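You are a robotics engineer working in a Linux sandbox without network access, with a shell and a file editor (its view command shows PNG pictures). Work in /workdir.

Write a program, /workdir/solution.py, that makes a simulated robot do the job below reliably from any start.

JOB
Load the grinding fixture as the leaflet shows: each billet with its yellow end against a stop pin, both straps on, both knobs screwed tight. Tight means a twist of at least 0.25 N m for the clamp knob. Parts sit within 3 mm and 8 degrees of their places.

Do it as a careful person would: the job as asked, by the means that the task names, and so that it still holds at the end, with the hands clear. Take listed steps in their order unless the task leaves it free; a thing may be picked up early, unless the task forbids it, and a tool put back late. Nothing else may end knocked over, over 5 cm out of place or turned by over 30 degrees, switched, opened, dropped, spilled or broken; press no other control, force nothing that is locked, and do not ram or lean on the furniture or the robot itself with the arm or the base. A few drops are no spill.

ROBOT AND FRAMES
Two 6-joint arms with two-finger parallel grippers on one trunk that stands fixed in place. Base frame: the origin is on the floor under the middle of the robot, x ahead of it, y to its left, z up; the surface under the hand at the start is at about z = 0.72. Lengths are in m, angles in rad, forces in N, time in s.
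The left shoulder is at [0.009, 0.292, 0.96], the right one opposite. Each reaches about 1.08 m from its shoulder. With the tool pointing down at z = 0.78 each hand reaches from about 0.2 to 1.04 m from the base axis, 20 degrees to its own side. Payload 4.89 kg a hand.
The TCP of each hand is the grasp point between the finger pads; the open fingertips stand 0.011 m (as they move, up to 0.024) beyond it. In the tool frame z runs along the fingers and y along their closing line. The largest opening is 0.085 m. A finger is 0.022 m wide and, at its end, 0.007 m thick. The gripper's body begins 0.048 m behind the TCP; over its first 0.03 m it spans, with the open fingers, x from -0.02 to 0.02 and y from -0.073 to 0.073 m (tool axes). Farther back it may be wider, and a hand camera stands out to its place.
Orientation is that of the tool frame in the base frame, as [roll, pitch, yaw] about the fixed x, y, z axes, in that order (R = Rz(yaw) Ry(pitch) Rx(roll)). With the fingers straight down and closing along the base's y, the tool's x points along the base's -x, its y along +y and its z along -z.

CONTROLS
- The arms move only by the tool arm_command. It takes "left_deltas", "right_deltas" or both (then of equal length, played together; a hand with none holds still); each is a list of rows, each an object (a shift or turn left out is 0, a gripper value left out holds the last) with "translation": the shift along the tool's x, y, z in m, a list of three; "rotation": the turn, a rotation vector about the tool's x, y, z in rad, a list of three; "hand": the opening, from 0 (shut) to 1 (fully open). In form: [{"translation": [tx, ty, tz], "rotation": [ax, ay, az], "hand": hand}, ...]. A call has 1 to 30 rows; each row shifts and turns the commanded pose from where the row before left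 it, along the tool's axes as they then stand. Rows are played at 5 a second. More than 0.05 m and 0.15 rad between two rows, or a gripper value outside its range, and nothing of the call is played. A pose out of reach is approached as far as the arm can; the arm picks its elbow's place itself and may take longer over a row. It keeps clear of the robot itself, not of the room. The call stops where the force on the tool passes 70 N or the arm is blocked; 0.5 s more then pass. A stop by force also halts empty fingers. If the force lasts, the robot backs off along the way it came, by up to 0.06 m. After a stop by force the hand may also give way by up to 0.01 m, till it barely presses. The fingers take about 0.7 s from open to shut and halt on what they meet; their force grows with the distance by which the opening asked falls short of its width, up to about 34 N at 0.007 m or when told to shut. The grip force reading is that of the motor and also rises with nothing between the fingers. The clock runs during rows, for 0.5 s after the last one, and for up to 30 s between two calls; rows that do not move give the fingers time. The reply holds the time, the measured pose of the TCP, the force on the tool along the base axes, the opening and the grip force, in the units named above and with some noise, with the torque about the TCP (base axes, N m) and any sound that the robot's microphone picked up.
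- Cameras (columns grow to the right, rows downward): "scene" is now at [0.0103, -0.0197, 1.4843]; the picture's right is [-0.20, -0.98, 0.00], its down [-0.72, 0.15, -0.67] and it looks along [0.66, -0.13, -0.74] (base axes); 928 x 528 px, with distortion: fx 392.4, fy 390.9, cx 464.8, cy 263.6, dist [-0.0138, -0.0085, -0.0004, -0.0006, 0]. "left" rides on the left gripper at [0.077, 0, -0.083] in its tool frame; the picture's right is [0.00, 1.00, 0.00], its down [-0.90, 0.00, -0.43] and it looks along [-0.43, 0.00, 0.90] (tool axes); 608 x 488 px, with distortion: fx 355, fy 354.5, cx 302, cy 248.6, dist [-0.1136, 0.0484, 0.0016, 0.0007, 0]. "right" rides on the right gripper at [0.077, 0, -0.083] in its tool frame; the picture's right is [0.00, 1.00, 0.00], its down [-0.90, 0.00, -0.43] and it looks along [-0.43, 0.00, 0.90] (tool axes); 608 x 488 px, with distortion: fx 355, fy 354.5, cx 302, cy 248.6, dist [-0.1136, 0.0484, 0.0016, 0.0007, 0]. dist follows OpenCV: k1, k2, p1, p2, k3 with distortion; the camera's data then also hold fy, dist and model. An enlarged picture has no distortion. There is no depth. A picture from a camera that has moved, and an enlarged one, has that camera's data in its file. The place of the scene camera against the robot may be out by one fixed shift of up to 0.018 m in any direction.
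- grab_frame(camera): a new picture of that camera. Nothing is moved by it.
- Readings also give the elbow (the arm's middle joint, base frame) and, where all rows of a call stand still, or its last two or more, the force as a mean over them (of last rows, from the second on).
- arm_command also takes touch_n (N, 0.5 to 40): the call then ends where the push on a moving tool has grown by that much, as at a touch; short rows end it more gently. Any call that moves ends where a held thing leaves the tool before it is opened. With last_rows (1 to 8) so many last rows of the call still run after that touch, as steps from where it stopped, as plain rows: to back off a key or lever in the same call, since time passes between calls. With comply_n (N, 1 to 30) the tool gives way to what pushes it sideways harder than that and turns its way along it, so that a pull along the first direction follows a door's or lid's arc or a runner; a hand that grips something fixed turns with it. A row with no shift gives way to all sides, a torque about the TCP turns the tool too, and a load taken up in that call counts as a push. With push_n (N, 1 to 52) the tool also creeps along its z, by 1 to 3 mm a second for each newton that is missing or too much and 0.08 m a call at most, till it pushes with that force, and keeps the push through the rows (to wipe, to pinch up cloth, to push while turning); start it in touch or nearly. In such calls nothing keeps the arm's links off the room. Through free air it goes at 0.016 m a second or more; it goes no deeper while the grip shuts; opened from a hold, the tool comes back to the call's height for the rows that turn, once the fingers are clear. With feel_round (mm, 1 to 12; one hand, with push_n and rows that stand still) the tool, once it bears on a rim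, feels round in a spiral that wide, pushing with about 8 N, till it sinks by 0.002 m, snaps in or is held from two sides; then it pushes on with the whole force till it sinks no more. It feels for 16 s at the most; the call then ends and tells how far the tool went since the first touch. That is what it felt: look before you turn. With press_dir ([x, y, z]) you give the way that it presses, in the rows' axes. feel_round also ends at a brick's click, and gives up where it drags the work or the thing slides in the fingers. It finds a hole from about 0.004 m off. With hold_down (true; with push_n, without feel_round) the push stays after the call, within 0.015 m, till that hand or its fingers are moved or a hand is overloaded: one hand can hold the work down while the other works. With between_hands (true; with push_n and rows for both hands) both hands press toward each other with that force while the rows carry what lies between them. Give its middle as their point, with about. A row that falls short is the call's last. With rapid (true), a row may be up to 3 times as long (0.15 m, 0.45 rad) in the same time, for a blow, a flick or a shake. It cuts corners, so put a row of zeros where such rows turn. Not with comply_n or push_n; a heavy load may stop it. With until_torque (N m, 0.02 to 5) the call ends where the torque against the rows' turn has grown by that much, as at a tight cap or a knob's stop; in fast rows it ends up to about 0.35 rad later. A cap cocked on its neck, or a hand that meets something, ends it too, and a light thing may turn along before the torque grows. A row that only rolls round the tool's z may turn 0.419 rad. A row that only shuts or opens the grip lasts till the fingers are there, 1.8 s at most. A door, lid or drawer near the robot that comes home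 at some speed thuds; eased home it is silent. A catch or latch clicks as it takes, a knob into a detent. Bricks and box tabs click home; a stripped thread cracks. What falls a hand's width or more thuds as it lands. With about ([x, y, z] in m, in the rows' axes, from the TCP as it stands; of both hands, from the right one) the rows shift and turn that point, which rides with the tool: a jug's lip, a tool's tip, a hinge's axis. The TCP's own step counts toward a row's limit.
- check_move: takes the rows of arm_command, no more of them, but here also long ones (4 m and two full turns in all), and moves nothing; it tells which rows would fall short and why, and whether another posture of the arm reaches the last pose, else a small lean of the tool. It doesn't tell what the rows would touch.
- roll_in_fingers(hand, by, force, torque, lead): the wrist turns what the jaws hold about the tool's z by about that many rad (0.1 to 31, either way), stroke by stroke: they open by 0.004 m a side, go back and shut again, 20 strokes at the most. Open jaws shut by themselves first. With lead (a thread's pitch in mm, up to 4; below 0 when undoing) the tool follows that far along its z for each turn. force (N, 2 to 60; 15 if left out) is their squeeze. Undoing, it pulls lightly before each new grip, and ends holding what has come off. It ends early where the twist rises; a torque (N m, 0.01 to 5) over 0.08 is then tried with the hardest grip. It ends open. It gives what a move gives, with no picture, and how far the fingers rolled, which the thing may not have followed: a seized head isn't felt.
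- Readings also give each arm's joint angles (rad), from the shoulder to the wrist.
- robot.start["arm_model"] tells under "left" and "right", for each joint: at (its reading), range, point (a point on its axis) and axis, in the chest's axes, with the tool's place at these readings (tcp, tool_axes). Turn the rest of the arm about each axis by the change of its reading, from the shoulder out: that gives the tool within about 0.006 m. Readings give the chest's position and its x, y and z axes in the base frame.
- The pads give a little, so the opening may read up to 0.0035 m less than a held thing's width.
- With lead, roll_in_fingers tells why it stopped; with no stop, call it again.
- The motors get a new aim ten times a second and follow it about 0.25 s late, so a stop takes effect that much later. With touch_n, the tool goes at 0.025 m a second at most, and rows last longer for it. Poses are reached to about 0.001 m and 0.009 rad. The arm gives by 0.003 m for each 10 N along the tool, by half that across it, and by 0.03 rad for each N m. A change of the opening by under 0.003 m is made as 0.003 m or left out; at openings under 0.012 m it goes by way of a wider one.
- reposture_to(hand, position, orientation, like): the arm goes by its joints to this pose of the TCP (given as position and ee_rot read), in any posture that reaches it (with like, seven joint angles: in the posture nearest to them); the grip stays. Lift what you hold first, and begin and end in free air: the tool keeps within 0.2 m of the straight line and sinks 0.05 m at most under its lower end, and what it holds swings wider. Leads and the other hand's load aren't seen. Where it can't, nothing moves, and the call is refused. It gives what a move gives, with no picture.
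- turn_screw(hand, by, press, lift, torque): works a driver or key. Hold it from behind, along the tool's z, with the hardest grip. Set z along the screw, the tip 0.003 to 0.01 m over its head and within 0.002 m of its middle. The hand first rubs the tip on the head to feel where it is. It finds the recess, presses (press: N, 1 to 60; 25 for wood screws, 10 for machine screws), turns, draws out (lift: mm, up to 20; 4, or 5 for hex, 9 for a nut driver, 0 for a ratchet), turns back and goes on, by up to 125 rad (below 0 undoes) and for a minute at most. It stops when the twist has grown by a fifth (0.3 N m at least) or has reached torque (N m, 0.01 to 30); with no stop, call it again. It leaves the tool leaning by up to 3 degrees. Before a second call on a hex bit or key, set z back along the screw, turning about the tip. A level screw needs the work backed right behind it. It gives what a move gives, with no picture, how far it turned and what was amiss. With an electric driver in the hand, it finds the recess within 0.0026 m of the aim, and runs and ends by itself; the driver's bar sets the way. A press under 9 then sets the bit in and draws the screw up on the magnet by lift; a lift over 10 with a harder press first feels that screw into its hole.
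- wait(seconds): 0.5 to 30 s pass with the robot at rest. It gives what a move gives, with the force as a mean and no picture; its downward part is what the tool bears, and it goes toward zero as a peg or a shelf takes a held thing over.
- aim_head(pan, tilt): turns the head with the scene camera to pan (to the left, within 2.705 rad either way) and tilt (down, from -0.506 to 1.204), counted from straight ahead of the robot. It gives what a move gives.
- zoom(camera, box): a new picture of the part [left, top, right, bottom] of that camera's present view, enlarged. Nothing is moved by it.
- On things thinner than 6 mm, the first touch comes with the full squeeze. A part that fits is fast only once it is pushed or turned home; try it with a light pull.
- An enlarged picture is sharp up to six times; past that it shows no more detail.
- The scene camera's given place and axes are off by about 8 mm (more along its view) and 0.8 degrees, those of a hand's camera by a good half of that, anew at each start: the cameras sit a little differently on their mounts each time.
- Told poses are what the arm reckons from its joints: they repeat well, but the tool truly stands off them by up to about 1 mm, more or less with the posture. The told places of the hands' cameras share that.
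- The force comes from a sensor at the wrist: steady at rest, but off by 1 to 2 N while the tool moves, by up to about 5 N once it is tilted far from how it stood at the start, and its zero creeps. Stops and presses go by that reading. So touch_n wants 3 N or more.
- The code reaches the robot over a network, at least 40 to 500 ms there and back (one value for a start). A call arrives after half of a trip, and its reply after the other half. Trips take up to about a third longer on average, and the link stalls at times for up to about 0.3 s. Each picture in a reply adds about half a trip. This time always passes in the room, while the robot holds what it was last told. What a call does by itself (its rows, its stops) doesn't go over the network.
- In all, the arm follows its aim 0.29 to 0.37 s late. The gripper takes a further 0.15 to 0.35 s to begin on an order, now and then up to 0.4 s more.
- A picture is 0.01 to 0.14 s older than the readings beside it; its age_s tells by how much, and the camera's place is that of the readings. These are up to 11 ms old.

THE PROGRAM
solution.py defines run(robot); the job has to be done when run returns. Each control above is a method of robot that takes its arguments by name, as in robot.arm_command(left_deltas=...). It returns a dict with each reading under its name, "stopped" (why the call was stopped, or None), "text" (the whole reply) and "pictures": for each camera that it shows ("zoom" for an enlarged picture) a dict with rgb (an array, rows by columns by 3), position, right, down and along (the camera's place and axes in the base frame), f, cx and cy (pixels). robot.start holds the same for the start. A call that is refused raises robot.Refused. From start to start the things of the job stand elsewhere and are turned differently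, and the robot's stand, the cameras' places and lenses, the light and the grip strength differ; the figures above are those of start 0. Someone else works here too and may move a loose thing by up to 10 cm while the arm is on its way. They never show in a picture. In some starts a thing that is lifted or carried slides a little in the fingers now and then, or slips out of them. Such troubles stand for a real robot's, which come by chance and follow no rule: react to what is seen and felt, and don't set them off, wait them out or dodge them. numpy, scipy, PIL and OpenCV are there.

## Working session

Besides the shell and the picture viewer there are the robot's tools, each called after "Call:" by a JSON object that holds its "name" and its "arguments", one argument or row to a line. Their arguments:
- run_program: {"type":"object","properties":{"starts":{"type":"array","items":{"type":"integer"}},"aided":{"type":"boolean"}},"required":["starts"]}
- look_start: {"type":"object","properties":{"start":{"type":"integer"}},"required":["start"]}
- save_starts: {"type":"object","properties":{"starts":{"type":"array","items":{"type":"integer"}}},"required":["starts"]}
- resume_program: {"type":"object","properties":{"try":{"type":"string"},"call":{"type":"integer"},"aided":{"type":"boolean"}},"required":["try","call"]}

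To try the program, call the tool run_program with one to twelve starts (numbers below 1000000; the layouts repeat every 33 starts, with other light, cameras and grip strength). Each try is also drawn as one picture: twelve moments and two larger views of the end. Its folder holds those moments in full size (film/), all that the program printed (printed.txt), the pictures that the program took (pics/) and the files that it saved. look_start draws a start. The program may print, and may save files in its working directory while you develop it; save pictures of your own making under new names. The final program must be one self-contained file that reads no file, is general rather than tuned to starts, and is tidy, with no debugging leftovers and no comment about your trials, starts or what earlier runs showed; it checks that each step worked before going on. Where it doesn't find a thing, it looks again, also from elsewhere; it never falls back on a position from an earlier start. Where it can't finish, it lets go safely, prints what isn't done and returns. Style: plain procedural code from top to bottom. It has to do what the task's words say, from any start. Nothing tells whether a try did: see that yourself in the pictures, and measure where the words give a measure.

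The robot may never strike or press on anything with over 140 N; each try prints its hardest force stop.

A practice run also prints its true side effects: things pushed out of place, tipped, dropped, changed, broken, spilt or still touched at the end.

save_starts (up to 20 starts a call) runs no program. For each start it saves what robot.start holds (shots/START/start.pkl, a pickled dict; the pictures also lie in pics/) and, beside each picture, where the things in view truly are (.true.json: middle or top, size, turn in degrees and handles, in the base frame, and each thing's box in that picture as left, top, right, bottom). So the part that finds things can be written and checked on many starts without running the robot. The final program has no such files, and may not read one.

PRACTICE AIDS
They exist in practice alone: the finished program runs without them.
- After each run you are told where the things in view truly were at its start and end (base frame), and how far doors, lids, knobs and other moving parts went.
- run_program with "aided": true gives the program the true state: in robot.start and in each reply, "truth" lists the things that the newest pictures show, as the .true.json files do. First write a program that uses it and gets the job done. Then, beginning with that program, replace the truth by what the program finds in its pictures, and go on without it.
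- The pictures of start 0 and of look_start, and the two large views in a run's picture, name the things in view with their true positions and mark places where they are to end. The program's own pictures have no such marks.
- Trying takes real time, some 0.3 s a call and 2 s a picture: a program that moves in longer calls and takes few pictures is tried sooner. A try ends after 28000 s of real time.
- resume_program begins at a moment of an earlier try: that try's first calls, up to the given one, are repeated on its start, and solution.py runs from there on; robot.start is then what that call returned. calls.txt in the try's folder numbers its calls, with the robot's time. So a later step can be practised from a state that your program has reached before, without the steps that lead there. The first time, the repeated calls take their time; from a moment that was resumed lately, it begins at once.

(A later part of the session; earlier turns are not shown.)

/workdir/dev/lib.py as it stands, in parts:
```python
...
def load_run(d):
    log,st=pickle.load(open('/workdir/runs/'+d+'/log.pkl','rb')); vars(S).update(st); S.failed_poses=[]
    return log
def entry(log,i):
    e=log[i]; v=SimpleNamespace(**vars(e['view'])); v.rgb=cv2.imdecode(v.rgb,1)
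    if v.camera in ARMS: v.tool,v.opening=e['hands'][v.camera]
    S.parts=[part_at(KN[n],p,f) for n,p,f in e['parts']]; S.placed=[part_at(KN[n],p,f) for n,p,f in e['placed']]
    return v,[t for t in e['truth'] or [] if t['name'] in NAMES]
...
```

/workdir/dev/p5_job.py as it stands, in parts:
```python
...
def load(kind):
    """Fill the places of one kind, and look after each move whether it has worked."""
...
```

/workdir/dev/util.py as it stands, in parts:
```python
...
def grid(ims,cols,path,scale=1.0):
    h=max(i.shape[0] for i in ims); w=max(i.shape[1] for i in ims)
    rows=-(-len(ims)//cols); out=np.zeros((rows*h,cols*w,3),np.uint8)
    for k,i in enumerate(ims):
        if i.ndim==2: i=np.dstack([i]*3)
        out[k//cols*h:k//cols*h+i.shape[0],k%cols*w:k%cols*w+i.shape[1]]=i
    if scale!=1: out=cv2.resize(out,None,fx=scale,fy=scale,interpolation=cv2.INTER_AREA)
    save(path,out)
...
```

Call:
{"name": "run_program", "arguments": {
  "starts": [5,8,9,12,14,15,16,17,18,19,38,41],
  "aided": true
}}

```text
start 5: the program ran to its end; ended at 1005 s after 276 calls; force stops 0; side effects: none; picture: runs/023_start5/film.png
truly, at the start (base frame, m): stop pin middle [0.699, -0.181, 0.745], turned -135.0 degrees; short billet middle [0.914, 0.344, 0.736], turned -152.0 degrees; stop pin middle [0.632, -0.209, 0.741], turned 31.0 degrees; short billet middle [0.877, 0.235, 0.736], turned -172.0 degrees; stop pin middle [0.637, -0.244, 0.745], turned -135.0 degrees; short billet middle [0.983, 0.27, 0.736], turned 36.0 degrees; stop pin middle [0.564, -0.195, 0.741], turned -156.0 degrees; short billet middle [1.009, 0.088, 0.736], turned -170.0 degrees; clamp strap middle [0.545, -0.06, 0.73], turned -147.0 degrees; clamp strap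 middle [0.599, -0.098, 0.73], turned -135.0 degrees; clamp knob middle [0.71, 0.066, 0.733], turned 114.0 degrees; clamp knob middle [0.452, -0.048, 0.733], turned 98.0 degrees
truly, at the end (base frame, m): stop pin middle [0.774, -0.029, 0.747], turned -109.0 degrees; short billet middle [0.792, 0.047, 0.756], turned -135.0 degrees; stop pin middle [0.867, 0.064, 0.747], turned 19.0 degrees; short billet middle [0.838, 0.092, 0.756], turned -135.0 degrees; stop pin middle [0.729, -0.074, 0.747], turned -150.0 degrees; short billet middle [0.7, -0.045, 0.756], turned -135.0 degrees; stop pin middle [0.822, 0.019, 0.747], turned -127.0 degrees; short billet middle [0.745, -0.001, 0.756], turned -135.0 degrees; clamp strap middle [0.726, -0.027, 0.777], turned -135.0 degrees; clamp strap middle [0.819, 0.066, 0.777], turned -135.0 degrees; clamp knob middle [0.725, -0.027, 0.8], turned 69.0 degrees; clamp knob middle [0.819, 0.067, 0.8], turned 85.0 degrees
The fixture is loaded and both knobs are tight.
end sim 1004 real 1507 calls 276

start 8: the program ran to its end; ended at 987 s after 276 calls; force stops 0; side effects: none; picture: runs/023_start8/film.png
truly, at the start (base frame, m): stop pin middle [0.699, -0.111, 0.745], turned -135.0 degrees; short billet middle [0.846, 0.39, 0.736], turned -128.0 degrees; stop pin middle [0.668, -0.142, 0.745], turned -135.0 degrees; short billet middle [0.859, 0.286, 0.736], turned -53.0 degrees; stop pin middle [0.637, -0.173, 0.745], turned -135.0 degrees; short billet middle [0.996, 0.339, 0.736], turned 69.0 degrees; stop pin middle [0.606, -0.204, 0.745], turned -135.0 degrees; short billet middle [1.043, 0.163, 0.736], turned -141.0 degrees; clamp strap middle [0.562, 0.063, 0.73], turned -133.0 degrees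; clamp strap middle [0.602, -0.113, 0.73], turned -125.0 degrees; clamp knob middle [0.656, 0.161, 0.733], turned -40.0 degrees; clamp knob middle [0.521, -0.038, 0.733], turned -105.0 degrees
truly, at the end (base frame, m): stop pin middle [0.774, 0.041, 0.747], turned -109.0 degrees; short billet middle [0.793, 0.118, 0.756], turned -135.0 degrees; stop pin middle [0.728, -0.005, 0.747], turned -109.0 degrees; short billet middle [0.7, 0.025, 0.756], turned -135.0 degrees; short billet middle [0.838, 0.163, 0.756], turned -135.0 degrees; stop pin middle [0.822, 0.089, 0.747], turned 174.0 degrees; short billet middle [0.745, 0.07, 0.756], turned -135.0 degrees; clamp strap middle [0.726, 0.044, 0.777], turned -136.0 degrees; clamp strap middle [0.819, 0.137, 0.777], turned -135.0 degrees; clamp knob middle [0.725, 0.044, 0.8], turned -85.0 degrees; clamp knob middle [0.819, 0.137, 0.8], turned -130.0 degrees
The fixture is loaded and both knobs are tight.
end sim 986 real 1526 calls 276

start 9: the program ran to its end; ended at 935 s after 266 calls; force stops 0; side effects: none; picture: runs/023_start9/film.png
truly, at the start (base frame, m): stop pin middle [0.873, -0.084, 0.745], turned -90.0 degrees; short billet middle [0.688, 0.474, 0.736], turned -74.0 degrees; stop pin middle [0.873, -0.128, 0.745], turned -90.0 degrees; short billet middle [0.639, 0.211, 0.736], turned -125.0 degrees; stop pin middle [0.873, -0.172, 0.745], turned -90.0 degrees; short billet middle [0.81, 0.424, 0.736], turned 93.0 degrees; stop pin middle [0.873, -0.216, 0.745], turned -90.0 degrees; short billet middle [0.912, 0.264, 0.736], turned 154.0 degrees; clamp strap middle [0.712, -0.017, 0.73], turned -71.0 degrees; clamp strap middle [0.748, -0.175, 0.73], turned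 -89.0 degrees; clamp knob middle [0.627, -0.055, 0.733], turned 30.0 degrees; clamp knob middle [0.588, -0.145, 0.733], turned -60.0 degrees
truly, at the end (base frame, m): stop pin middle [0.818, 0.012, 0.747], turned -13.0 degrees; short billet middle [0.777, 0.012, 0.756], turned -90.0 degrees; stop pin middle [0.818, 0.076, 0.747], turned -13.0 degrees; short billet middle [0.777, 0.076, 0.756], turned -90.0 degrees; stop pin middle [0.818, 0.208, 0.747], turned -40.0 degrees; short billet middle [0.777, 0.208, 0.756], turned -90.0 degrees; stop pin middle [0.818, 0.144, 0.747], turned -13.0 degrees; short billet middle [0.777, 0.144, 0.756], turned -90.0 degrees; clamp strap middle [0.783, 0.177, 0.777], turned -90.0 degrees; clamp strap middle [0.783, 0.045, 0.777], turned -90.0 degrees; clamp knob middle [0.782, 0.044, 0.8], turned 11.0 degrees; clamp knob middle [0.782, 0.176, 0.8], turned -81.0 degrees; finger nut middle [0.658, 0.655, 0.727], turned -90.0 degrees
The fixture is loaded and both knobs are tight.
end sim 934 real 1401 calls 266

start 12: the program ran to its end; ended at 1001 s after 263 calls; force stops 0; side effects: none; picture: runs/023_start12/film.png
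truly, at the start (base frame, m): stop pin middle [0.873, -0.084, 0.745], turned -90.0 degrees; short billet middle [0.628, 0.446, 0.736], turned -120.0 degrees; stop pin middle [0.873, -0.128, 0.745], turned -90.0 degrees; short billet middle [0.633, 0.255, 0.736], turned -73.0 degrees; stop pin middle [0.873, -0.172, 0.745], turned -90.0 degrees; short billet middle [0.729, 0.402, 0.736], turned 80.0 degrees; stop pin middle [0.873, -0.216, 0.745], turned -90.0 degrees; short billet middle [0.928, 0.298, 0.736], turned -93.0 degrees; clamp strap middle [0.663, -0.088, 0.73], turned 86.0 degrees; clamp strap middle [0.717, -0.105, 0.73], turned -102.0 degrees; clamp knob middle [0.654, 0.005, 0.733], turned -169.0 degrees; clamp knob middle [0.671, -0.28, 0.733], turned -144.0 degrees
truly, at the end (base frame, m): stop pin middle [0.818, 0.012, 0.747], turned -13.0 degrees; short billet middle [0.777, 0.077, 0.756], turned -90.0 degrees; stop pin middle [0.818, 0.076, 0.747], turned -13.0 degrees; short billet middle [0.777, 0.145, 0.756], turned -90.0 degrees; stop pin middle [0.818, 0.208, 0.747], turned -72.0 degrees; short billet middle [0.777, 0.012, 0.756], turned -90.0 degrees; stop pin middle [0.818, 0.144, 0.747], turned -13.0 degrees; short billet middle [0.777, 0.209, 0.756], turned -90.0 degrees; clamp strap middle [0.782, 0.045, 0.777], turned 90.0 degrees; clamp strap middle [0.782, 0.176, 0.777], turned -90.0 degrees; clamp knob middle [0.782, 0.044, 0.8], turned 158.0 degrees; clamp knob middle [0.782, 0.176, 0.8], turned -157.0 degrees; finger nut middle [0.658, 0.655, 0.727], turned -90.0 degrees
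The fixture is loaded and both knobs are tight.
end sim 999 real 1515 calls 263

start 14: the program ran to its end; ended at 893 s after 247 calls; force stops 0; side effects: none; picture: runs/023_start14/film.png
truly, at the start (base frame, m): stop pin middle [0.699, -0.181, 0.745], turned -135.0 degrees; short billet middle [0.907, 0.286, 0.736], turned -135.0 degrees; stop pin middle [0.659, -0.184, 0.741], turned -158.0 degrees; short billet middle [0.728, 0.18, 0.736], turned 88.0 degrees; stop pin middle [0.637, -0.244, 0.745], turned -135.0 degrees; short billet middle [0.859, 0.194, 0.736], turned 25.0 degrees; stop pin middle [0.606, -0.275, 0.745], turned -135.0 degrees; short billet middle [0.971, 0.139, 0.736], turned -106.0 degrees; clamp strap middle [0.548, -0.037, 0.73], turned 3.0 degrees; clamp strap middle [0.594, -0.117, 0.73], turned -159.0 degrees; clamp knob middle [0.666, 0.094, 0.733], turned -176.0 degrees; clamp knob middle [0.469, -0.191, 0.733], turned -173.0 degrees
truly, at the end (base frame, m): stop pin middle [0.867, 0.064, 0.747], turned -58.0 degrees; short billet middle [0.7, -0.045, 0.756], turned -135.0 degrees; stop pin middle [0.729, -0.074, 0.747], turned -135.0 degrees; short billet middle [0.838, 0.093, 0.756], turned -135.0 degrees; short billet middle [0.793, 0.048, 0.756], turned -135.0 degrees; stop pin middle [0.821, 0.018, 0.747], turned -86.0 degrees; short billet middle [0.745, 0.0, 0.756], turned -135.0 degrees; clamp strap middle [0.818, 0.067, 0.777], turned 45.0 degrees; clamp strap middle [0.726, -0.027, 0.777], turned -135.0 degrees; clamp knob middle [0.725, -0.027, 0.8], turned 126.0 degrees; clamp knob middle [0.819, 0.067, 0.8], turned -172.0 degrees
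The fixture is loaded and both knobs are tight.
end sim 892 real 1403 calls 247

start 15: the program ran to its end; ended at 934 s after 265 calls; force stops 0; side effects: none; picture: runs/023_start15/film.png
truly, at the start (base frame, m): stop pin middle [0.629, -0.111, 0.745], turned -135.0 degrees; short billet middle [0.888, 0.361, 0.736], turned -115.0 degrees; stop pin middle [0.598, -0.142, 0.745], turned -135.0 degrees; short billet middle [0.847, 0.191, 0.736], turned -137.0 degrees; stop pin middle [0.566, -0.173, 0.745], turned -135.0 degrees; short billet middle [1.035, 0.167, 0.736], turned 24.0 degrees; stop pin middle [0.535, -0.204, 0.745], turned -135.0 degrees; short billet middle [0.939, 0.114, 0.736], turned -141.0 degrees; clamp strap middle [0.492, 0.015, 0.73], turned -114.0 degrees; clamp strap middle [0.483, -0.108, 0.73], turned -140.0 degrees; clamp knob middle [0.513, 0.125, 0.733], turned -167.0 degrees; clamp knob middle [0.378, -0.053, 0.733], turned -101.0 degrees
truly, at the end (base frame, m): stop pin middle [0.703, 0.041, 0.747], turned -109.0 degrees; short billet middle [0.628, 0.024, 0.756], turned -135.0 degrees; stop pin middle [0.751, 0.09, 0.747], turned -108.0 degrees; short billet middle [0.722, 0.118, 0.756], turned -134.0 degrees; stop pin middle [0.658, -0.004, 0.747], turned -109.0 degrees; short billet middle [0.767, 0.164, 0.756], turned -135.0 degrees; short billet middle [0.674, 0.07, 0.756], turned -135.0 degrees; clamp strap middle [0.748, 0.138, 0.777], turned -135.0 degrees; clamp strap middle [0.654, 0.045, 0.777], turned -135.0 degrees; clamp knob middle [0.748, 0.137, 0.8], turned 167.0 degrees; clamp knob middle [0.655, 0.044, 0.8], turned -144.0 degrees
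The fixture is loaded and both knobs are tight.
end sim 933 real 1410 calls 265

start 16: the program ran to its end; ended at 940 s after 249 calls; force stops 0; side effects: none; picture: runs/023_start16/film.png
truly, at the start (base frame, m): stop pin middle [0.873, -0.084, 0.745], turned -90.0 degrees; short billet middle [0.612, 0.41, 0.736], turned -52.0 degrees; stop pin middle [0.873, -0.128, 0.745], turned -90.0 degrees; short billet middle [0.695, 0.277, 0.736], turned -56.0 degrees; stop pin middle [0.873, -0.172, 0.745], turned -90.0 degrees; short billet middle [0.83, 0.461, 0.736], turned 56.0 degrees; stop pin middle [0.746, -0.245, 0.741], turned -84.0 degrees; short billet middle [0.882, 0.3, 0.736], turned -121.0 degrees; clamp strap middle [0.697, -0.167, 0.73], turned -80.0 degrees; clamp strap middle [0.79, -0.132, 0.73], turned -85.0 degrees; clamp knob middle [0.627, 0.087, 0.733], turned -98.0 degrees; clamp knob middle [0.621, -0.21, 0.733], turned -74.0 degrees
truly, at the end (base frame, m): stop pin middle [0.818, 0.012, 0.747], turned -13.0 degrees; short billet middle [0.777, 0.076, 0.756], turned -90.0 degrees; stop pin middle [0.818, 0.144, 0.747], turned -30.0 degrees; short billet middle [0.777, 0.012, 0.756], turned -90.0 degrees; short billet middle [0.777, 0.144, 0.756], turned -90.0 degrees; stop pin middle [0.818, 0.076, 0.747], turned 9.0 degrees; short billet middle [0.777, 0.208, 0.756], turned -90.0 degrees; clamp strap middle [0.782, 0.043, 0.777], turned -90.0 degrees; clamp strap middle [0.782, 0.175, 0.777], turned -90.0 degrees; clamp knob middle [0.782, 0.044, 0.8], turned -129.0 degrees; clamp knob middle [0.782, 0.176, 0.8], turned -73.0 degrees; finger nut middle [0.658, 0.655, 0.727], turned -90.0 degrees
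The fixture is loaded and both knobs are tight.
end sim 939 real 1353 calls 249

start 17: the program ran to its end; ended at 1141 s after 309 calls; force stops 0; side effects: none; picture: runs/023_start17/film.png
truly, at the start (base frame, m): stop pin middle [0.699, -0.182, 0.745], turned -135.0 degrees; short billet middle [0.947, 0.32, 0.736], turned -101.0 degrees; stop pin middle [0.668, -0.213, 0.745], turned -135.0 degrees; short billet middle [0.836, 0.234, 0.736], turned 18.0 degrees; stop pin middle [0.637, -0.244, 0.745], turned -135.0 degrees; short billet middle [1.056, 0.183, 0.736], turned 68.0 degrees; stop pin middle [0.555, -0.315, 0.741], turned 87.0 degrees; short billet middle [1.001, 0.09, 0.736], turned -157.0 degrees; clamp strap middle [0.548, -0.056, 0.73], turned 68.0 degrees; clamp strap middle [0.557, -0.185, 0.73], turned -135.0 degrees; clamp knob middle [0.563, 0.074, 0.733], turned 137.0 degrees; clamp knob middle [0.447, -0.083, 0.733], turned 120.0 degrees
truly, at the end (base frame, m): stop pin middle [0.774, -0.03, 0.747], turned -107.0 degrees; short billet middle [0.744, -0.001, 0.756], turned -135.0 degrees; stop pin middle [0.729, -0.075, 0.747], turned -84.0 degrees; short billet middle [0.699, -0.046, 0.756], turned -135.0 degrees; stop pin middle [0.822, 0.018, 0.747], turned -89.0 degrees; short billet middle [0.838, 0.092, 0.756], turned -135.0 degrees; short billet middle [0.793, 0.048, 0.756], turned 43.0 degrees; clamp strap middle [0.819, 0.066, 0.777], turned -135.0 degrees; clamp strap middle [0.726, -0.027, 0.777], turned -135.0 degrees; clamp knob middle [0.725, -0.027, 0.8], turned 84.0 degrees; clamp knob middle [0.819, 0.066, 0.8], turned 98.0 degrees
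Trying again: the left hand didn't get where it should (stopped in row 21 (left hand): the held thing left the tool; the commanded pose is now the measured one)
Trying again: the left hand didn't get where it should (stopped in row 12 (left hand): the held thing left the tool; the commanded pose is now the measured one)
Trying again: the knob isn't in the fingers
The fixture is loaded and both knobs are tight.
end sim 1139 real 1676 calls 309

start 18: the program ran to its end; ended at 1025 s after 293 calls; force stops 0; side effects: none; picture: runs/023_start18/film.png
truly, at the start (base frame, m): stop pin middle [0.699, -0.181, 0.745], turned -135.0 degrees; short billet middle [0.919, 0.356, 0.736], turned -117.0 degrees; stop pin middle [0.668, -0.213, 0.745], turned -135.0 degrees; short billet middle [0.799, 0.244, 0.736], turned -166.0 degrees; stop pin middle [0.637, -0.244, 0.745], turned -135.0 degrees; short billet middle [1.07, 0.194, 0.736], turned 78.0 degrees; stop pin middle [0.606, -0.275, 0.745], turned -135.0 degrees; short billet middle [0.925, 0.174, 0.736], turned -121.0 degrees; clamp strap middle [0.597, 0.046, 0.73], turned 98.0 degrees; clamp strap middle [0.553, -0.153, 0.73], turned -134.0 degrees; clamp knob middle [0.615, -0.066, 0.733], turned -17.0 degrees; clamp knob middle [0.47, -0.048, 0.733], turned -166.0 degrees
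truly, at the end (base frame, m): stop pin middle [0.774, -0.029, 0.747], turned -109.0 degrees; short billet middle [0.838, 0.093, 0.756], turned -134.0 degrees; stop pin middle [0.728, -0.075, 0.747], turned -84.0 degrees; short billet middle [0.744, -0.001, 0.756], turned -135.0 degrees; stop pin middle [0.822, 0.019, 0.747], turned -86.0 degrees; short billet middle [0.7, -0.046, 0.756], turned -136.0 degrees; short billet middle [0.792, 0.047, 0.756], turned -135.0 degrees; clamp strap middle [0.818, 0.067, 0.777], turned -135.0 degrees; clamp strap middle [0.726, -0.027, 0.777], turned -135.0 degrees; clamp knob middle [0.819, 0.067, 0.8], turned -36.0 degrees; clamp knob middle [0.725, -0.027, 0.8], turned 146.0 degrees
Trying again: the knob didn't go into its place
The fixture is loaded and both knobs are tight.
end sim 1023 real 1591 calls 293

start 19: the program ran to its end; ended at 1024 s after 277 calls; force stops 0; side effects: none; picture: runs/023_start19/film.png
truly, at the start (base frame, m): stop pin middle [0.77, -0.111, 0.745], turned -135.0 degrees; short billet middle [0.955, 0.437, 0.736], turned -110.0 degrees; stop pin middle [0.739, -0.142, 0.745], turned -135.0 degrees; short billet middle [0.903, 0.333, 0.736], turned -122.0 degrees; stop pin middle [0.708, -0.173, 0.745], turned -135.0 degrees; short billet middle [1.103, 0.251, 0.736], turned 22.0 degrees; stop pin middle [0.622, -0.11, 0.741], turned -28.0 degrees; short billet middle [1.036, 0.077, 0.736], turned -143.0 degrees; clamp strap middle [0.617, -0.028, 0.73], turned -112.0 degrees; clamp strap middle [0.702, -0.094, 0.73], turned -145.0 degrees; clamp knob middle [0.621, 0.125, 0.733], turned 141.0 degrees; clamp knob middle [0.536, 0.026, 0.733], turned 65.0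 degrees
truly, at the end (base frame, m): stop pin middle [0.799, -0.004, 0.747], turned -109.0 degrees; short billet middle [0.815, 0.07, 0.756], turned -135.0 degrees; short billet middle [0.771, 0.025, 0.756], turned -135.0 degrees; short billet middle [0.864, 0.118, 0.756], turned -135.0 degrees; stop pin middle [0.892, 0.089, 0.747], turned 45.0 degrees; short billet middle [0.909, 0.163, 0.756], turned -135.0 degrees; clamp strap middle [0.89, 0.137, 0.777], turned 45.0 degrees; clamp strap middle [0.797, 0.044, 0.777], turned -135.0 degrees; clamp knob middle [0.89, 0.137, 0.8], turned 99.0 degrees; clamp knob middle [0.796, 0.044, 0.8], turned 47.0 degrees
The fixture is loaded and both knobs are tight.
end sim 1022 real 1464 calls 277

start 38: the program ran to its end; ended at 1028 s after 277 calls; force stops 0; side effects: none; picture: runs/023_start38/film.png
truly, at the start (base frame, m): stop pin middle [0.699, -0.182, 0.745], turned -135.0 degrees; short billet middle [0.914, 0.344, 0.736], turned -152.0 degrees; stop pin middle [0.632, -0.209, 0.741], turned 31.0 degrees; short billet middle [0.877, 0.235, 0.736], turned -172.0 degrees; stop pin middle [0.637, -0.244, 0.745], turned -135.0 degrees; short billet middle [0.983, 0.269, 0.736], turned 36.0 degrees; stop pin middle [0.564, -0.195, 0.741], turned -156.0 degrees; short billet middle [1.009, 0.088, 0.736], turned -170.0 degrees; clamp strap middle [0.545, -0.061, 0.73], turned -147.0 degrees; clamp strap middle [0.599, -0.099, 0.73], turned -135.0 degrees; clamp knob middle [0.71, 0.066, 0.733], turned 114.0 degrees; clamp knob middle [0.452, -0.048, 0.733], turned 98.0 degrees
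truly, at the end (base frame, m): stop pin middle [0.773, -0.03, 0.747], turned -108.0 degrees; short billet middle [0.793, 0.048, 0.756], turned -135.0 degrees; stop pin middle [0.728, -0.075, 0.747], turned 72.0 degrees; short billet middle [0.7, -0.046, 0.756], turned -135.0 degrees; stop pin middle [0.866, 0.063, 0.747], turned -45.0 degrees; short billet middle [0.837, 0.093, 0.756], turned -135.0 degrees; stop pin middle [0.822, 0.019, 0.747], turned -132.0 degrees; short billet middle [0.745, 0.0, 0.756], turned -135.0 degrees; clamp strap middle [0.726, -0.026, 0.777], turned -135.0 degrees; clamp strap middle [0.819, 0.067, 0.777], turned -135.0 degrees; clamp knob middle [0.725, -0.027, 0.8], turned 66.0 degrees; clamp knob middle [0.819, 0.066, 0.8], turned 84.0 degrees
The fixture is loaded and both knobs are tight.
end sim 1026 real 1491 calls 277

start 41: the program ran to its end; ended at 1043 s after 309 calls; force stops 0; side effects: none; picture: runs/023_start41/film.png
truly, at the start (base frame, m): stop pin middle [0.699, -0.111, 0.745], turned -135.0 degrees; short billet middle [0.845, 0.391, 0.736], turned -128.0 degrees; stop pin middle [0.668, -0.142, 0.745], turned -135.0 degrees; short billet middle [0.859, 0.286, 0.736], turned -53.0 degrees; stop pin middle [0.637, -0.173, 0.745], turned -135.0 degrees; short billet middle [0.996, 0.339, 0.736], turned 69.0 degrees; stop pin middle [0.606, -0.204, 0.745], turned -135.0 degrees; short billet middle [1.043, 0.164, 0.736], turned -141.0 degrees; clamp strap middle [0.562, 0.063, 0.73], turned -133.0 degrees; clamp strap middle [0.602, -0.113, 0.73], turned -125.0 degrees; clamp knob middle [0.656, 0.161, 0.733], turned -40.0 degrees; clamp knob middle [0.521, -0.038, 0.733], turned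 -105.0 degrees
truly, at the end (base frame, m): stop pin middle [0.774, 0.041, 0.747], turned -109.0 degrees; short billet middle [0.745, 0.07, 0.756], turned -135.0 degrees; stop pin middle [0.729, -0.004, 0.747], turned -108.0 degrees; short billet middle [0.699, 0.025, 0.756], turned -134.0 degrees; stop pin middle [0.867, 0.134, 0.747], turned -58.0 degrees; short billet middle [0.792, 0.118, 0.756], turned -135.0 degrees; stop pin middle [0.822, 0.089, 0.747], turned 177.0 degrees; short billet middle [0.838, 0.164, 0.756], turned -135.0 degrees; clamp strap middle [0.725, 0.045, 0.777], turned -135.0 degrees; clamp strap middle [0.819, 0.138, 0.777], turned -135.0 degrees; clamp knob middle [0.725, 0.044, 0.8], turned -71.0 degrees; clamp knob middle [0.819, 0.137, 0.8], turned -126.0 degrees
Trying again: the knob didn't go into its place
The fixture is loaded and both knobs are tight.
end sim 1042 real 1552 calls 309
```

```bash
cd /workdir/runs; grep "TROUBLE\|PLAN\|hold\|measure " 023_start17/trace.txt | grep -v "zoom\|stop pin" | cut -c1-200; ls 023_start17/film | tail -4
```

```text
  246.0 PLAN ('left', 'billet', [-0.3371, -0.0875, 0.0167], '->', 2, [0.0354, -0.0063, 0.037], 'cost 0.7', 'tilt 0', 'skew 0', 'open 0.051', 'stretch 0.769')
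  264.3   measure billet [-0.3349, -0.0886, 0.0167] z1.00 sh 0.98 fill 0.94 err [-0.1, -0.6, 0.5] yaw -101.0/-101 tilt 0/0 moved 0.0025
  279.9   hold False billet [0.0354, -0.0869, 0.0585] z1.00 sh 0.00 fill 0.00 err [-0.5, 0.1, -0.7] yaw -135.0/-135 tilt 0/0 sh 0.93 vs hold [0.0, 0.0, 0.0] 0.0 deg
  302.5 PLAN ('left', 'billet', [-0.1976, -0.1068, 0.0167], '->', 3, [0.0994, -0.0065, 0.037], 'cost 1.2', 'tilt 0', 'skew 0', 'open 0.051', 'stretch 0.698')
  314.0   measure billet [-0.1955, -0.1077, 0.0167] z1.00 sh 1.00 fill 0.96 err [-1.0, 0.3, 0.5] yaw 18.0/17 tilt 0/0 moved 0.0023
  326.9   hold False billet [0.0992, -0.0856, 0.0587] z1.00 sh 0.00 fill 0.00 err [0.4, -0.9, -0.5] yaw -135.0/-135 tilt 0/0 sh 0.95 vs hold [0.0, 0.0, 0.0] 0.0 deg
  349.5 PLAN ('left', 'billet', [-0.3162, 0.0853, 0.0167], '->', None, [-0.27, -0.1, 0.0165], 'cost 3.0', 'tilt 32', 'skew 0', 'open 0.051', 'stretch 0.782')
  362.8   measure billet [-0.315, 0.0856, 0.0167] z1.00 sh 0.93 fill 1.00 err [0.1, -0.7, 0.5] yaw 68.0/68 tilt 0/0 moved 0.0012
  375.0   hold False billet [-0.2706, -0.0995, 0.0363] z1.00 sh 0.00 fill 0.00 err [-15.2, 4.7, 17.1] yaw 81.0/90 tilt 4/0 sh 0.07 vs hold [0.0, 0.0, 0.0] 0.0 deg
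  387.4 PLAN ('left', 'billet', [-0.2798, -0.0839, 0.0167], '->', 0, [-0.0966, -0.0058, 0.037], 'cost 1.3', 'tilt 0', 'skew 0', 'open 0.051', 'stretch 0.770')
  399.3   measure billet [-0.2781, -0.0842, 0.0167] z1.00 sh 0.94 fill 1.00 err [-0.1, -0.8, 0.5] yaw 82.0/81 tilt 0/0 moved 0.0017
  412.1 TROUBLE in carry the left hand didn't get where it should (stopped in row 21 (left hand): the held thing left the tool; the commanded pose is now the measured one)
  412.1 TROUBLE in put_in_place the left hand didn't get where it should (stopped in row 21 (left hand): the held thing left the tool; the commanded pose is now the measured one)
  420.5 PLAN ('left', 'billet', [-0.0987, -0.085, 0.0167], '->', 0, [-0.0966, -0.0058, 0.037], 'cost 0.9', 'tilt 0', 'skew 0', 'open 0.051', 'stretch 0.646')
  431.8   measure billet [-0.0967, -0.0858, 0.0167] z1.00 sh 0.87 fill 0.93 err [-0.4, -1.1, 0.5] yaw -136.0/-136 tilt 0/0 moved 0.0022
  442.0   hold False billet [-0.0964, -0.0862, 0.0585] z1.00 sh 0.00 fill 0.00 err [0.1, -0.1, 0.3] yaw -135.0/-135 tilt 0/0 sh 0.95 vs hold [0.0, 0.0, 0.0] 0.0 deg
  464.3 PLAN ('left', 'billet', [-0.2121, 0.1129, 0.0167], '->', None, [-0.27, -0.1, 0.0165], 'cost 3.1', 'tilt 45', 'skew 0', 'open 0.051', 'stretch 0.780')
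  476.5   measure billet [-0.2101, 0.113, 0.0167] z1.00 sh 0.92 fill 0.52 err [0.4, -1.3, 0.5] yaw -157.0/-158 tilt 0/0 moved 0.0021
  488.3   hold False billet [-0.2696, -0.0997, 0.0341] z1.00 sh 0.00 fill 0.00 err [0.9, -0.9, -1.1] yaw -90.0/-90 tilt 0/4 sh 0.84 vs hold [0.0011, -0.0001, 0.0011] 3.1 deg
  499.7 PLAN ('left', 'billet', [-0.2713, -0.0989, 0.0167], '->', 1, [-0.0326, -0.006, 0.037], 'cost 0.8', 'tilt 0', 'skew 0', 'open 0.051', 'stretch 0.720')
  509.8   measure billet [-0.2693, -0.1, 0.0167] z1.00 sh 0.97 fill 0.94 err [0.5, 0.1, 0.5] yaw -90.0/-90 tilt 0/0 moved 0.0023
  520.2 TROUBLE in carry the left hand didn't get where it should (stopped in row 12 (left hand): the held thing left the tool; the commanded pose is now the measured one)
  520.2 TROUBLE in put_in_place the left hand didn't get where it should (stopped in row 12 (left hand): the held thing left the tool; the commanded pose is now the measured one)
  527.8 PLAN ('left', 'billet', [-0.1466, -0.0848, 0.0167], '->', 1, [-0.0326, -0.006, 0.037], 'cost 1.5', 'tilt 19', 'skew 0', 'open 0.051', 'stretch 0.587')
  538.2   measure billet [-0.1447, -0.0852, 0.0167] z1.00 sh 0.97 fill 0.92 err [0.0, -0.6, 0.5] yaw -62.0/-118 tilt 90/0 moved 0.0019
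  548.9   hold False billet [-0.0332, -0.0853, 0.0588] z1.00 sh 0.00 fill 0.00 err [1.2, -1.4, -0.4] yaw -153.0/-135 tilt 90/0 sh 0.93 vs hold [0.0, 0.0, 0.0] 0.0 deg
  588.0 PLAN ('right', 'strap', [0.2958, -0.0069, 0.0102], '->', 1, [0.066, 0.0, 0.057], 'cost 0.4', 'tilt 0', 'skew 0', 'open 0.044', 'stretch 0.437')
  601.2   measure strap [0.2965, -0.0072, 0.0102] z1.00 sh 1.00 fill 1.00 err [1.5, 0.0, 0.0] yaw -135.0/45 tilt 0/0 moved 0.0007
  613.9   hold False strap [0.0654, -0.0002, 0.1069] z1.00 sh 0.00 fill 0.00 err [0.7, -0.3, 0.8] yaw -135.0/45 tilt 0/0 sh 0.96 vs hold [0.0009, -0.0005, -0.0011] 0.1 deg
  628.6 PLAN ('left', 'strap', [0.2108, -0.1044, 0.0102], '->', 0, [-0.0646, -0.0005, 0.0575], 'cost 0.7', 'tilt 0', 'skew 0', 'open 0.044', 'stretch 0.571')
  637.0   measure strap [0.2135, -0.1053, 0.0102] z1.00 sh 1.00 fill 1.00 err [-0.4, -0.9, 0.0] yaw 68.0/68 tilt 0/0 moved 0.0029
  653.1   hold False strap [-0.0622, -0.0006, 0.1046] z1.00 sh 0.00 fill 0.00 err [-0.5, -0.8, 1.4] yaw -135.0/-135 tilt 0/1 sh 1.00 vs hold [0.0022, 0.0003, 0.0013] 1.2 deg
  667.9 PLAN ('left', 'knob', [0.3025, -0.1574, 0.0132], '->', 0, [-0.0646, -0.0005, 0.0895], 'cost 0.0', 'tilt 0', 'skew 0', 'open 0.059', 'stretch 0.522')
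  679.0   measure knob [0.3042, -0.158, 0.0132] z1.00 sh 1.00 fill 1.00 err [-0.7, -0.8, 0.0] yaw 120.0/30 tilt 0/0 moved 0.0018
  694.1 PLAN ('left', 'knob', [0.2272, -0.1446, 0.0132], '->', 0, [-0.0646, -0.0005, 0.0895], 'cost 0.0', 'tilt 0', 'skew 0', 'open 0.059', 'stretch 0.530')
  702.4   measure knob [0.2291, -0.1457, 0.0132] z1.00 sh 1.00 fill 1.00 err [-0.9, -0.4, 0.0] yaw 116.0/26 tilt 0/0 moved 0.0021
  718.6   hold False knob [-0.063, -0.0003, 0.1094] z1.00 sh 0.00 fill 0.00 err [-1.7, -0.4, 1.2] yaw 135.0/45 tilt 0/1 sh 0.98 vs hold [0.0011, -0.0004, -0.0011] 1.1 deg
  917.5 PLAN ('right', 'knob', [0.1089, -0.1856, 0.0132], '->', 1, [0.066, 0.0, 0.089], 'cost 0.0', 'tilt 0', 'skew 0', 'open 0.059', 'stretch 0.595')
  925.0   measure knob [0.1098, -0.1859, 0.0132] z1.00 sh 1.00 fill 1.00 err [0.9, -0.5, 0.0] yaw 137.0/47 tilt 0/0 moved 0.0009
  937.6   hold False knob [0.0667, -0.0004, 0.1095] z1.00 sh 0.00 fill 0.00 err [-1.4, -0.1, 1.4] yaw 120.0/29 tilt 1/1 sh 0.93 vs hold [0.0018, 0.0001, -0.0005] 1.7 deg
08_510s.png
09_642s.png
10_1025s.png
11_1141s.png
```

```bash
cd /workdir/dev; cat t_end.py; cat > t_b.py <<'EOF'
from lib import *
log=load_run('023_start17'); idx=[i for i,e in enumerate(log) if e['ctx']=='survey'][::2]
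ims=[]
for i in idx[4:14]+idx[-2:]:
    v,tr=entry(log,i); im=cv2.resize(v.rgb,(520,int(520*v.rgb.shape[0]/v.rgb.shape[1]))); cv2.putText(im,'%.0f'%log[i]['t'],(5,20),0,0.7,(0,255,0),2); ims.append(im)
util.grid(ims,3,'a.png')
EOF
python t_b.py
```

```text
from lib import *
for run in sys.argv[1:]:
    log=load_run(run)
    # jumps of things between consecutive pictures
    T=[(e['t'],e['ctx'],{(t['name'],t.get('id',None)):t for t in e['truth'] or []},e['truth']) for e in log]
    last=[e for e in log if e['view'].camera=='scene'][-1]
    v,tr=entry(log,log.index(last) if False else max(i for i,e in enumerate(log) if e['view'].camera=='scene'))
    fixt=[t for t in last['truth'] if 'fixture' in t['name']]
    if run==sys.argv[1]: print(fixt, tr[0])
    out=[]
    for t in tr:
        k=NAMES[t['name']]; p=fx(t['centre']); h=min(k.places,key=lambda h:np.linalg.norm(h[:3,3]-p)); d=(p-h[:3,3])*1000
        y=(t['yaw']-np.degrees(yaw_of(S.fixture))+90)%180-90
        out.append('%s(%.1f,%.1f,%.1f%s)'%(k.name[-3:],*d,'|%.0f'%y if k in (BILLET,STRAP) else ''))
    print(run,*sorted(out))
```

View /workdir/dev/a.png

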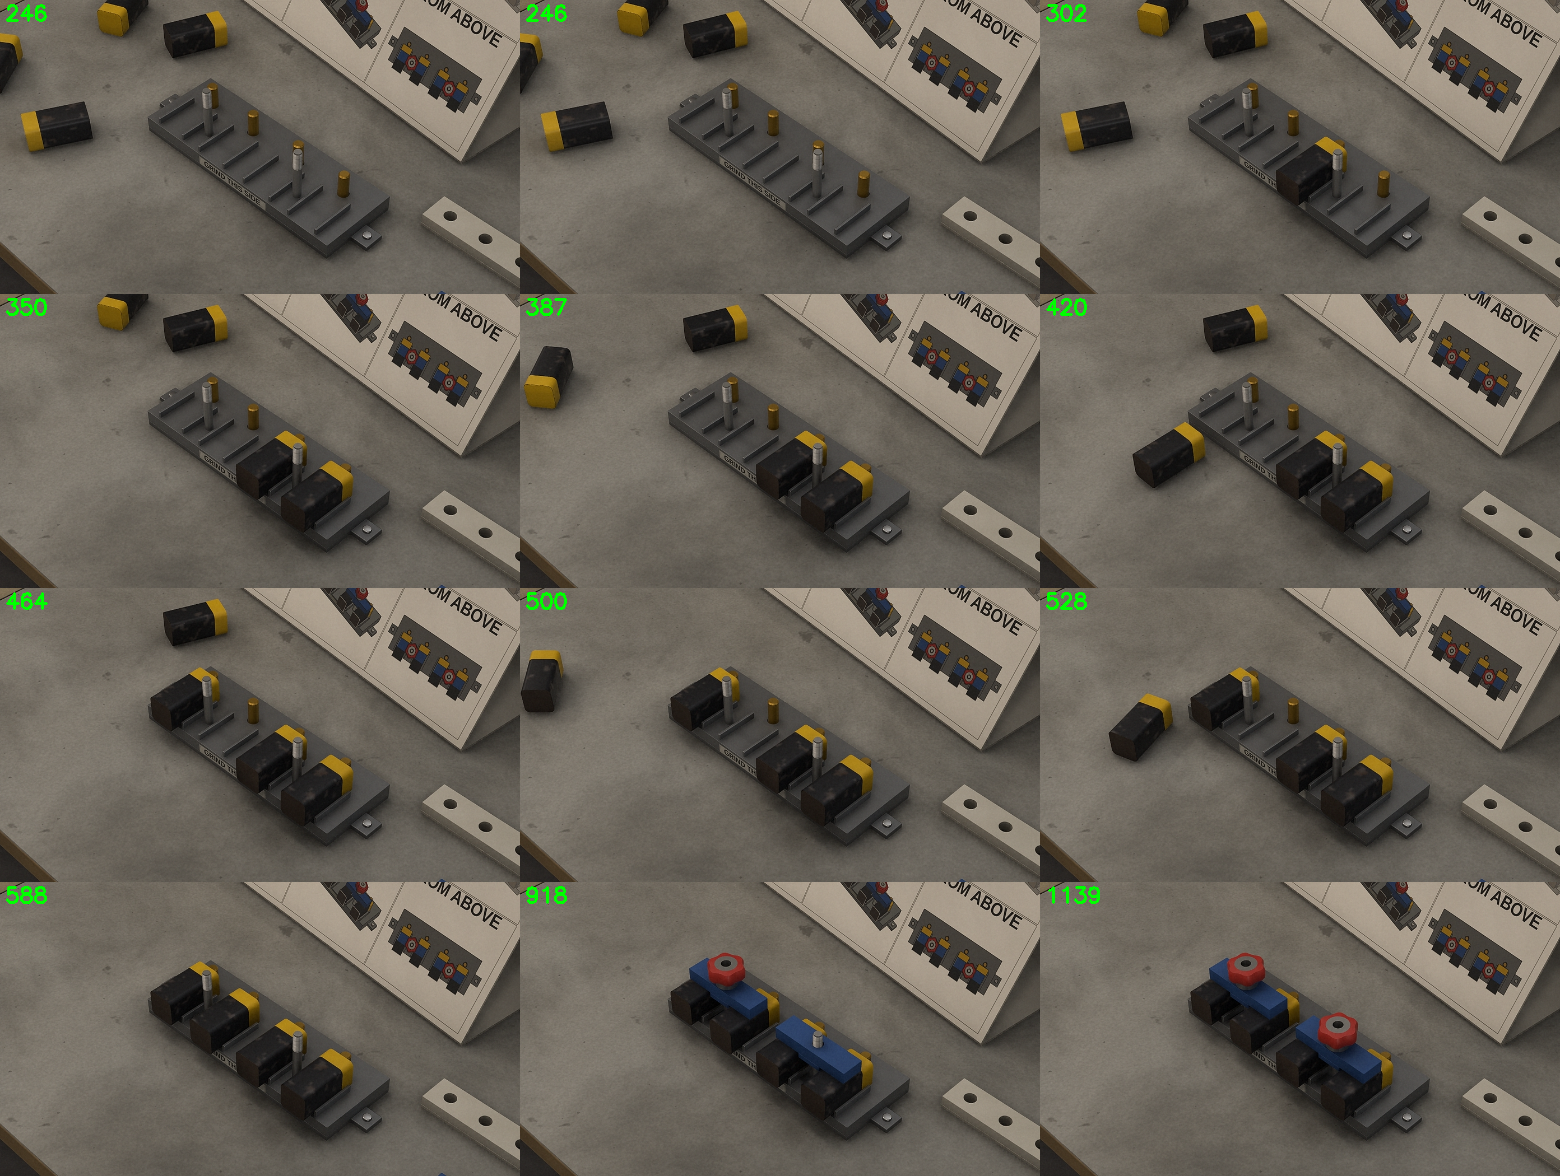

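```bash
cd /workdir/runs; python - <<'EOF'
import json
for t in json.load(open('/workdir/shots/3/pics/000_scene.true.json'))['things']:
    if 'short billet' in t['name']: print(t); break
EOF
for s in 18 41; do grep -B24 "TROUBLE in put_in_place" 023_start$s/trace.txt | cut -c1-250; echo; done; grep -A3 "  lower True" 023_start{5,9,14}/trace.txt | grep -A1 "push_n" | cut -c1-200
```

```text
{'name': 'short billet', 'centre': [0.816, 0.258, 0.736], 'size': [0.033, 0.07, 0.033], 'yaw': -123.0, 'tilt': 0, 'foot_top_z': [0.72, 0.753], 'box': [336, 214, 365, 243]}
  752.9   #246 zoom[72] right measure_hold
  752.9   hold False knob [0.0674, -0.0013, 0.1099] z1.00 sh 0.00 fill 0.00 err [-1.8, 0.6, 1.1] yaw 180.0/31 tilt 0/1 sh 0.93 vs hold [0.0017, 0.0008, -0.0017] 2.2 deg
  752.9   #247 arm_ r 1 {'touch_n': 7.0} [0.0659, 0.0009, 0.1303] F [0.3, 0.9, 0.0] w 0.0396  
  754.5   #248 arm_ r 1  [0.0657, 0.0014, 0.1215] F [-0.1, 1.2, 0.1] w 0.0396  
  755.6   #249 arm_ r 4 {'touch_n': 4.0} [0.0657, 0.0011, 0.1183] F [1.1, 1.5, 1.6] w 0.0396 stopped in row 3 (right hand): the force on the tool changed by as much as was asked; the commanded pose now l 
  756.9   #250 arm_ r 3 {'push_n': 9} [0.0674, 0.0004, 0.1132] F [2.0, 1.6, 2.1] w 0.0396 stopped in row 3 (right hand): it sank and bears again, or is held from two sides; the commanded pose is now t ['the right tool went since the first touch: [-0.
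  764.3   lower False [0.0019, -0.0008, 0.0022]
  764.3   #251 arm_ r 2  [0.068, 0.0009, 0.1307] F [0.5, 1.1, -0.2] w 0.0396  
  765.5   #252 zoom[73] right measure_hold
  765.5   hold False knob [0.0686, -0.0004, 0.1087] z1.00 sh 0.00 fill 0.00 err [-2.0, 0.1, 0.8] yaw 178.0/30 tilt 0/0 sh 0.93 vs hold [0.0, 0.0, 0.0] 0.0 deg
  765.5   #253 arm_ r 1 {'touch_n': 7.0} [0.0657, 0.0014, 0.1309] F [0.4, 1.5, 0.6] w 0.0396  
  767.1   #254 arm_ r 1  [0.0655, 0.0016, 0.1217] F [-0.4, 0.5, 0.6] w 0.0396  
  768.1   #255 arm_ r 4 {'touch_n': 4.0} [0.0656, 0.0018, 0.1183] F [0.8, 0.5, 2.4] w 0.0396 stopped in row 3 (right hand): the force on the tool changed by as much as was asked; the commanded pose now l 
  769.6   #256 arm_ r 3 {'push_n': 9} [0.0675, 0.0004, 0.1135] F [0.3, 0.7, 2.0] w 0.0396 stopped in row 3 (right hand): it sank and bears again, or is held from two sides; the commanded pose is now t ['the right tool went since the first touch: [-0.
  778.4   lower False [0.002, -0.0008, 0.0025]
  778.4   #257 arm_ r 2  [0.0677, 0.0004, 0.1304] F [0.8, 1.3, 0.5] w 0.0396  
  779.7   #258 zoom[74] right measure_hold
  779.7   hold False knob [0.0684, -0.0008, 0.1084] z1.00 sh 0.00 fill 0.00 err [-2.1, 0.5, 1.5] yaw 178.0/30 tilt 0/1 sh 0.91 vs hold [0.0, 0.0, 0.0] 0.0 deg
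  779.7   #259 arm_ r 1 {'touch_n': 7.0} [0.065, 0.0009, 0.1302] F [0.0, 1.6, 0.2] w 0.0396  
  781.2   #260 arm_ r 1  [0.0648, 0.0013, 0.1218] F [-0.3, 1.0, 1.2] w 0.0396  
  782.3   #261 arm_ r 4 {'touch_n': 4.0} [0.0652, 0.0013, 0.1186] F [0.1, 0.7, 2.3] w 0.0396 stopped in row 3 (right hand): the force on the tool changed by as much as was asked; the commanded pose now l 
  783.6   #262 arm_ r 3 {'push_n': 9} [0.0679, 0.0, 0.1135] F [1.8, 2.1, 1.9] w 0.0396 stopped in row 3 (right hand): it sank and bears again, or is held from two sides; the commanded pose is now t ['the right tool went since the first touch: [-0.002
  792.7   lower False [0.0024, -0.0012, 0.0025]
  792.7   #263 arm_ r 2  [0.0683, 0.0004, 0.1306] F [1.0, 0.0, 1.0] w 0.0396  
  794.0 TROUBLE in put_in_place the knob didn't go into its place

  563.3   #241 zoom[72] right measure_hold
  563.3   hold False knob [0.0682, -0.001, 0.1106] z1.00 sh 0.00 fill 0.00 err [-2.8, -1.4, 2.7] yaw -45.0/48 tilt 0/1 sh 0.97 vs hold [0.0024, 0.0001, -0.0015] 2.8 deg
  563.3   #242 arm_ r 1 {'touch_n': 7.0} [0.0638, 0.0003, 0.1316] F [-0.1, -0.5, -0.9] w 0.0395  
  564.6   #243 arm_ r 1  [0.0638, 0.0003, 0.1223] F [-0.1, -0.1, -0.8] w 0.0395  
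  565.6   #244 arm_ r 4 {'touch_n': 4.0} [0.0637, 0.0004, 0.1185] F [0.3, 0.7, 0.1] w 0.0395 stopped in row 4 (right hand): the force on the tool changed by as much as was asked; the commanded pose now l 
  567.0   #245 arm_ r 3 {'push_n': 9} [0.0665, -0.0002, 0.1134] F [1.4, 0.3, 0.7] w 0.0395 stopped in row 3 (right hand): it sank and bears again, or is held from two sides; the commanded pose is now t ['the right tool went since the first touch: [-0
  576.8   lower False [0.0024, -0.0008, 0.0022]
  576.8   #246 arm_ r 2  [0.0665, -0.0002, 0.131] F [0.0, -0.1, -0.7] w 0.0395  
  578.0   #247 zoom[73] right measure_hold
  578.0   hold False knob [0.0688, -0.0006, 0.1097] z1.00 sh 0.00 fill 0.00 err [-3.9, -2.1, 2.8] yaw -48.0/43 tilt 0/2 sh 0.93 vs hold [0.0006, -0.0003, -0.0009] 3.1 deg
  578.0   #248 arm_ r 1 {'touch_n': 7.0} [0.0646, 0.0006, 0.1308] F [0.4, 0.1, -0.8] w 0.0395  
  579.3   #249 arm_ r 1  [0.0643, 0.0006, 0.121] F [0.2, -0.2, -0.6] w 0.0395  
  580.2   #250 arm_ r 4 {'touch_n': 4.0} [0.0647, 0.0003, 0.1185] F [0.0, 0.5, 1.0] w 0.0395 stopped in row 3 (right hand): the force on the tool changed by as much as was asked; the commanded pose now l 
  581.5   #251 arm_ r 3 {'push_n': 9} [0.0672, -0.0003, 0.1136] F [1.5, 0.9, 1.1] w 0.0395 stopped in row 3 (right hand): it sank and bears again, or is held from two sides; the commanded pose is now t ['the right tool went since the first touch: [-0
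  591.5   lower False [0.0029, -0.0005, 0.0032]
  591.5   #252 arm_ r 2  [0.0674, -0.0002, 0.1301] F [-0.1, 0.1, -0.8] w 0.0395  
  592.7   #253 zoom[74] right measure_hold
  592.7   hold False knob [0.0691, -0.0004, 0.1087] z1.00 sh 0.00 fill 0.00 err [-4.0, -2.4, 3.8] yaw -46.0/45 tilt 0/0 sh 0.88 vs hold [0.0, 0.0, 0.0] 0.0 deg
  592.7   #254 arm_ r 1 {'touch_n': 7.0} [0.0647, 0.0007, 0.1301] F [0.1, 0.1, -1.2] w 0.0395  
  594.0   #255 arm_ r 1  [0.0649, 0.0006, 0.1207] F [-0.2, 0.1, -0.5] w 0.0395  
  595.0   #256 arm_ r 4 {'touch_n': 4.0} [0.065, 0.0007, 0.1186] F [-0.1, -0.1, 1.0] w 0.0395 stopped in row 3 (right hand): the force on the tool changed by as much as was asked; the commanded pose now l 
  596.2   #257 arm_ r 3 {'push_n': 9} [0.0671, -0.0003, 0.1137] F [0.8, -0.6, 1.4] w 0.0395 stopped in row 3 (right hand): it sank and bears again, or is held from two sides; the commanded pose is now t ['the right tool went since the first touch: [-
  600.4   lower False [0.0028, -0.0005, 0.0033]
  600.4   #258 arm_ r 2  [0.0671, -0.0002, 0.13] F [-0.7, -0.1, -1.3] w 0.0395  
  601.6 TROUBLE in put_in_place the knob didn't go into its place

023_start5/trace.txt-  608.3   #247 arm_ l 14 {'push_n': 9} [-0.0667, 0.0007, 0.1131] F [-7.2, -0.9, 9.0] w 0.0397  
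023_start5/trace.txt-  612.0   #248 arm_ l 9 {'touch_n': 18.0} [-0.0667, 0.0007, 0.1131] F [-3.2, 0.1, -4.4] w 0.0397 stopped in row 9 (left hand): the force on the tool changed by as much as was aske
--
023_start5/trace.txt-  817.7   #267 arm_ l 14 {'push_n': 9} [0.0657, 0.0005, 0.1117] F [-6.0, -0.5, 7.6] w 0.0397  
023_start5/trace.txt-  821.4   #268 arm_ l 9 {'touch_n': 18.0} [0.0657, 0.0005, 0.1117] F [-2.0, 0.4, -1.1] w 0.0397 stopped in row 9 (left hand): the force on the tool changed by as much as was asked
--
023_start9/trace.txt-  540.7   #235 arm_ l 14 {'push_n': 9} [0.0644, -0.0007, 0.1113] F [-0.8, -0.1, 8.0] w 0.0413  
023_start9/trace.txt-  544.3   #236 arm_ l 9 {'touch_n': 18.0} [0.0645, -0.0007, 0.1114] F [2.0, -1.1, -2.6] w 0.0413 stopped in row 9 (left hand): the force on the tool changed by as much as was aske
--
023_start9/trace.txt-  753.6   #257 arm_ l 14 {'push_n': 9} [-0.0672, -0.0006, 0.1116] F [-1.6, 0.1, 8.5] w 0.0413  
023_start9/trace.txt-  757.2   #258 arm_ l 9 {'touch_n': 18.0} [-0.0672, -0.0006, 0.1118] F [-0.3, -0.3, -4.4] w 0.0409 stopped in row 8 (left hand): the force on the tool changed by as much as was as
--
023_start14/trace.txt-  492.1   #217 arm_ l 14 {'push_n': 9} [-0.0677, -0.0006, 0.1121] F [3.6, -0.7, 8.5] w 0.0408  
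023_start14/trace.txt-  495.7   #218 arm_ l 9 {'touch_n': 18.0} [-0.0674, -0.0006, 0.1121] F [9.6, -2.6, -4.5] w 0.0412 stopped in row 9 (left hand): the force on the tool changed by as much as was as
--
023_start14/trace.txt-  711.2   #238 arm_ r 14 {'push_n': 9} [0.0645, -0.0016, 0.1118] F [11.1, 5.1, 7.9] w 0.0412  
023_start14/trace.txt-  714.7   #239 arm_ r 9 {'touch_n': 18.0} [0.0644, -0.0015, 0.1119] F [1.3, -0.4, -1.9] w 0.0412 stopped in row 6 (right hand): the force on the tool changed by as much as was as
```

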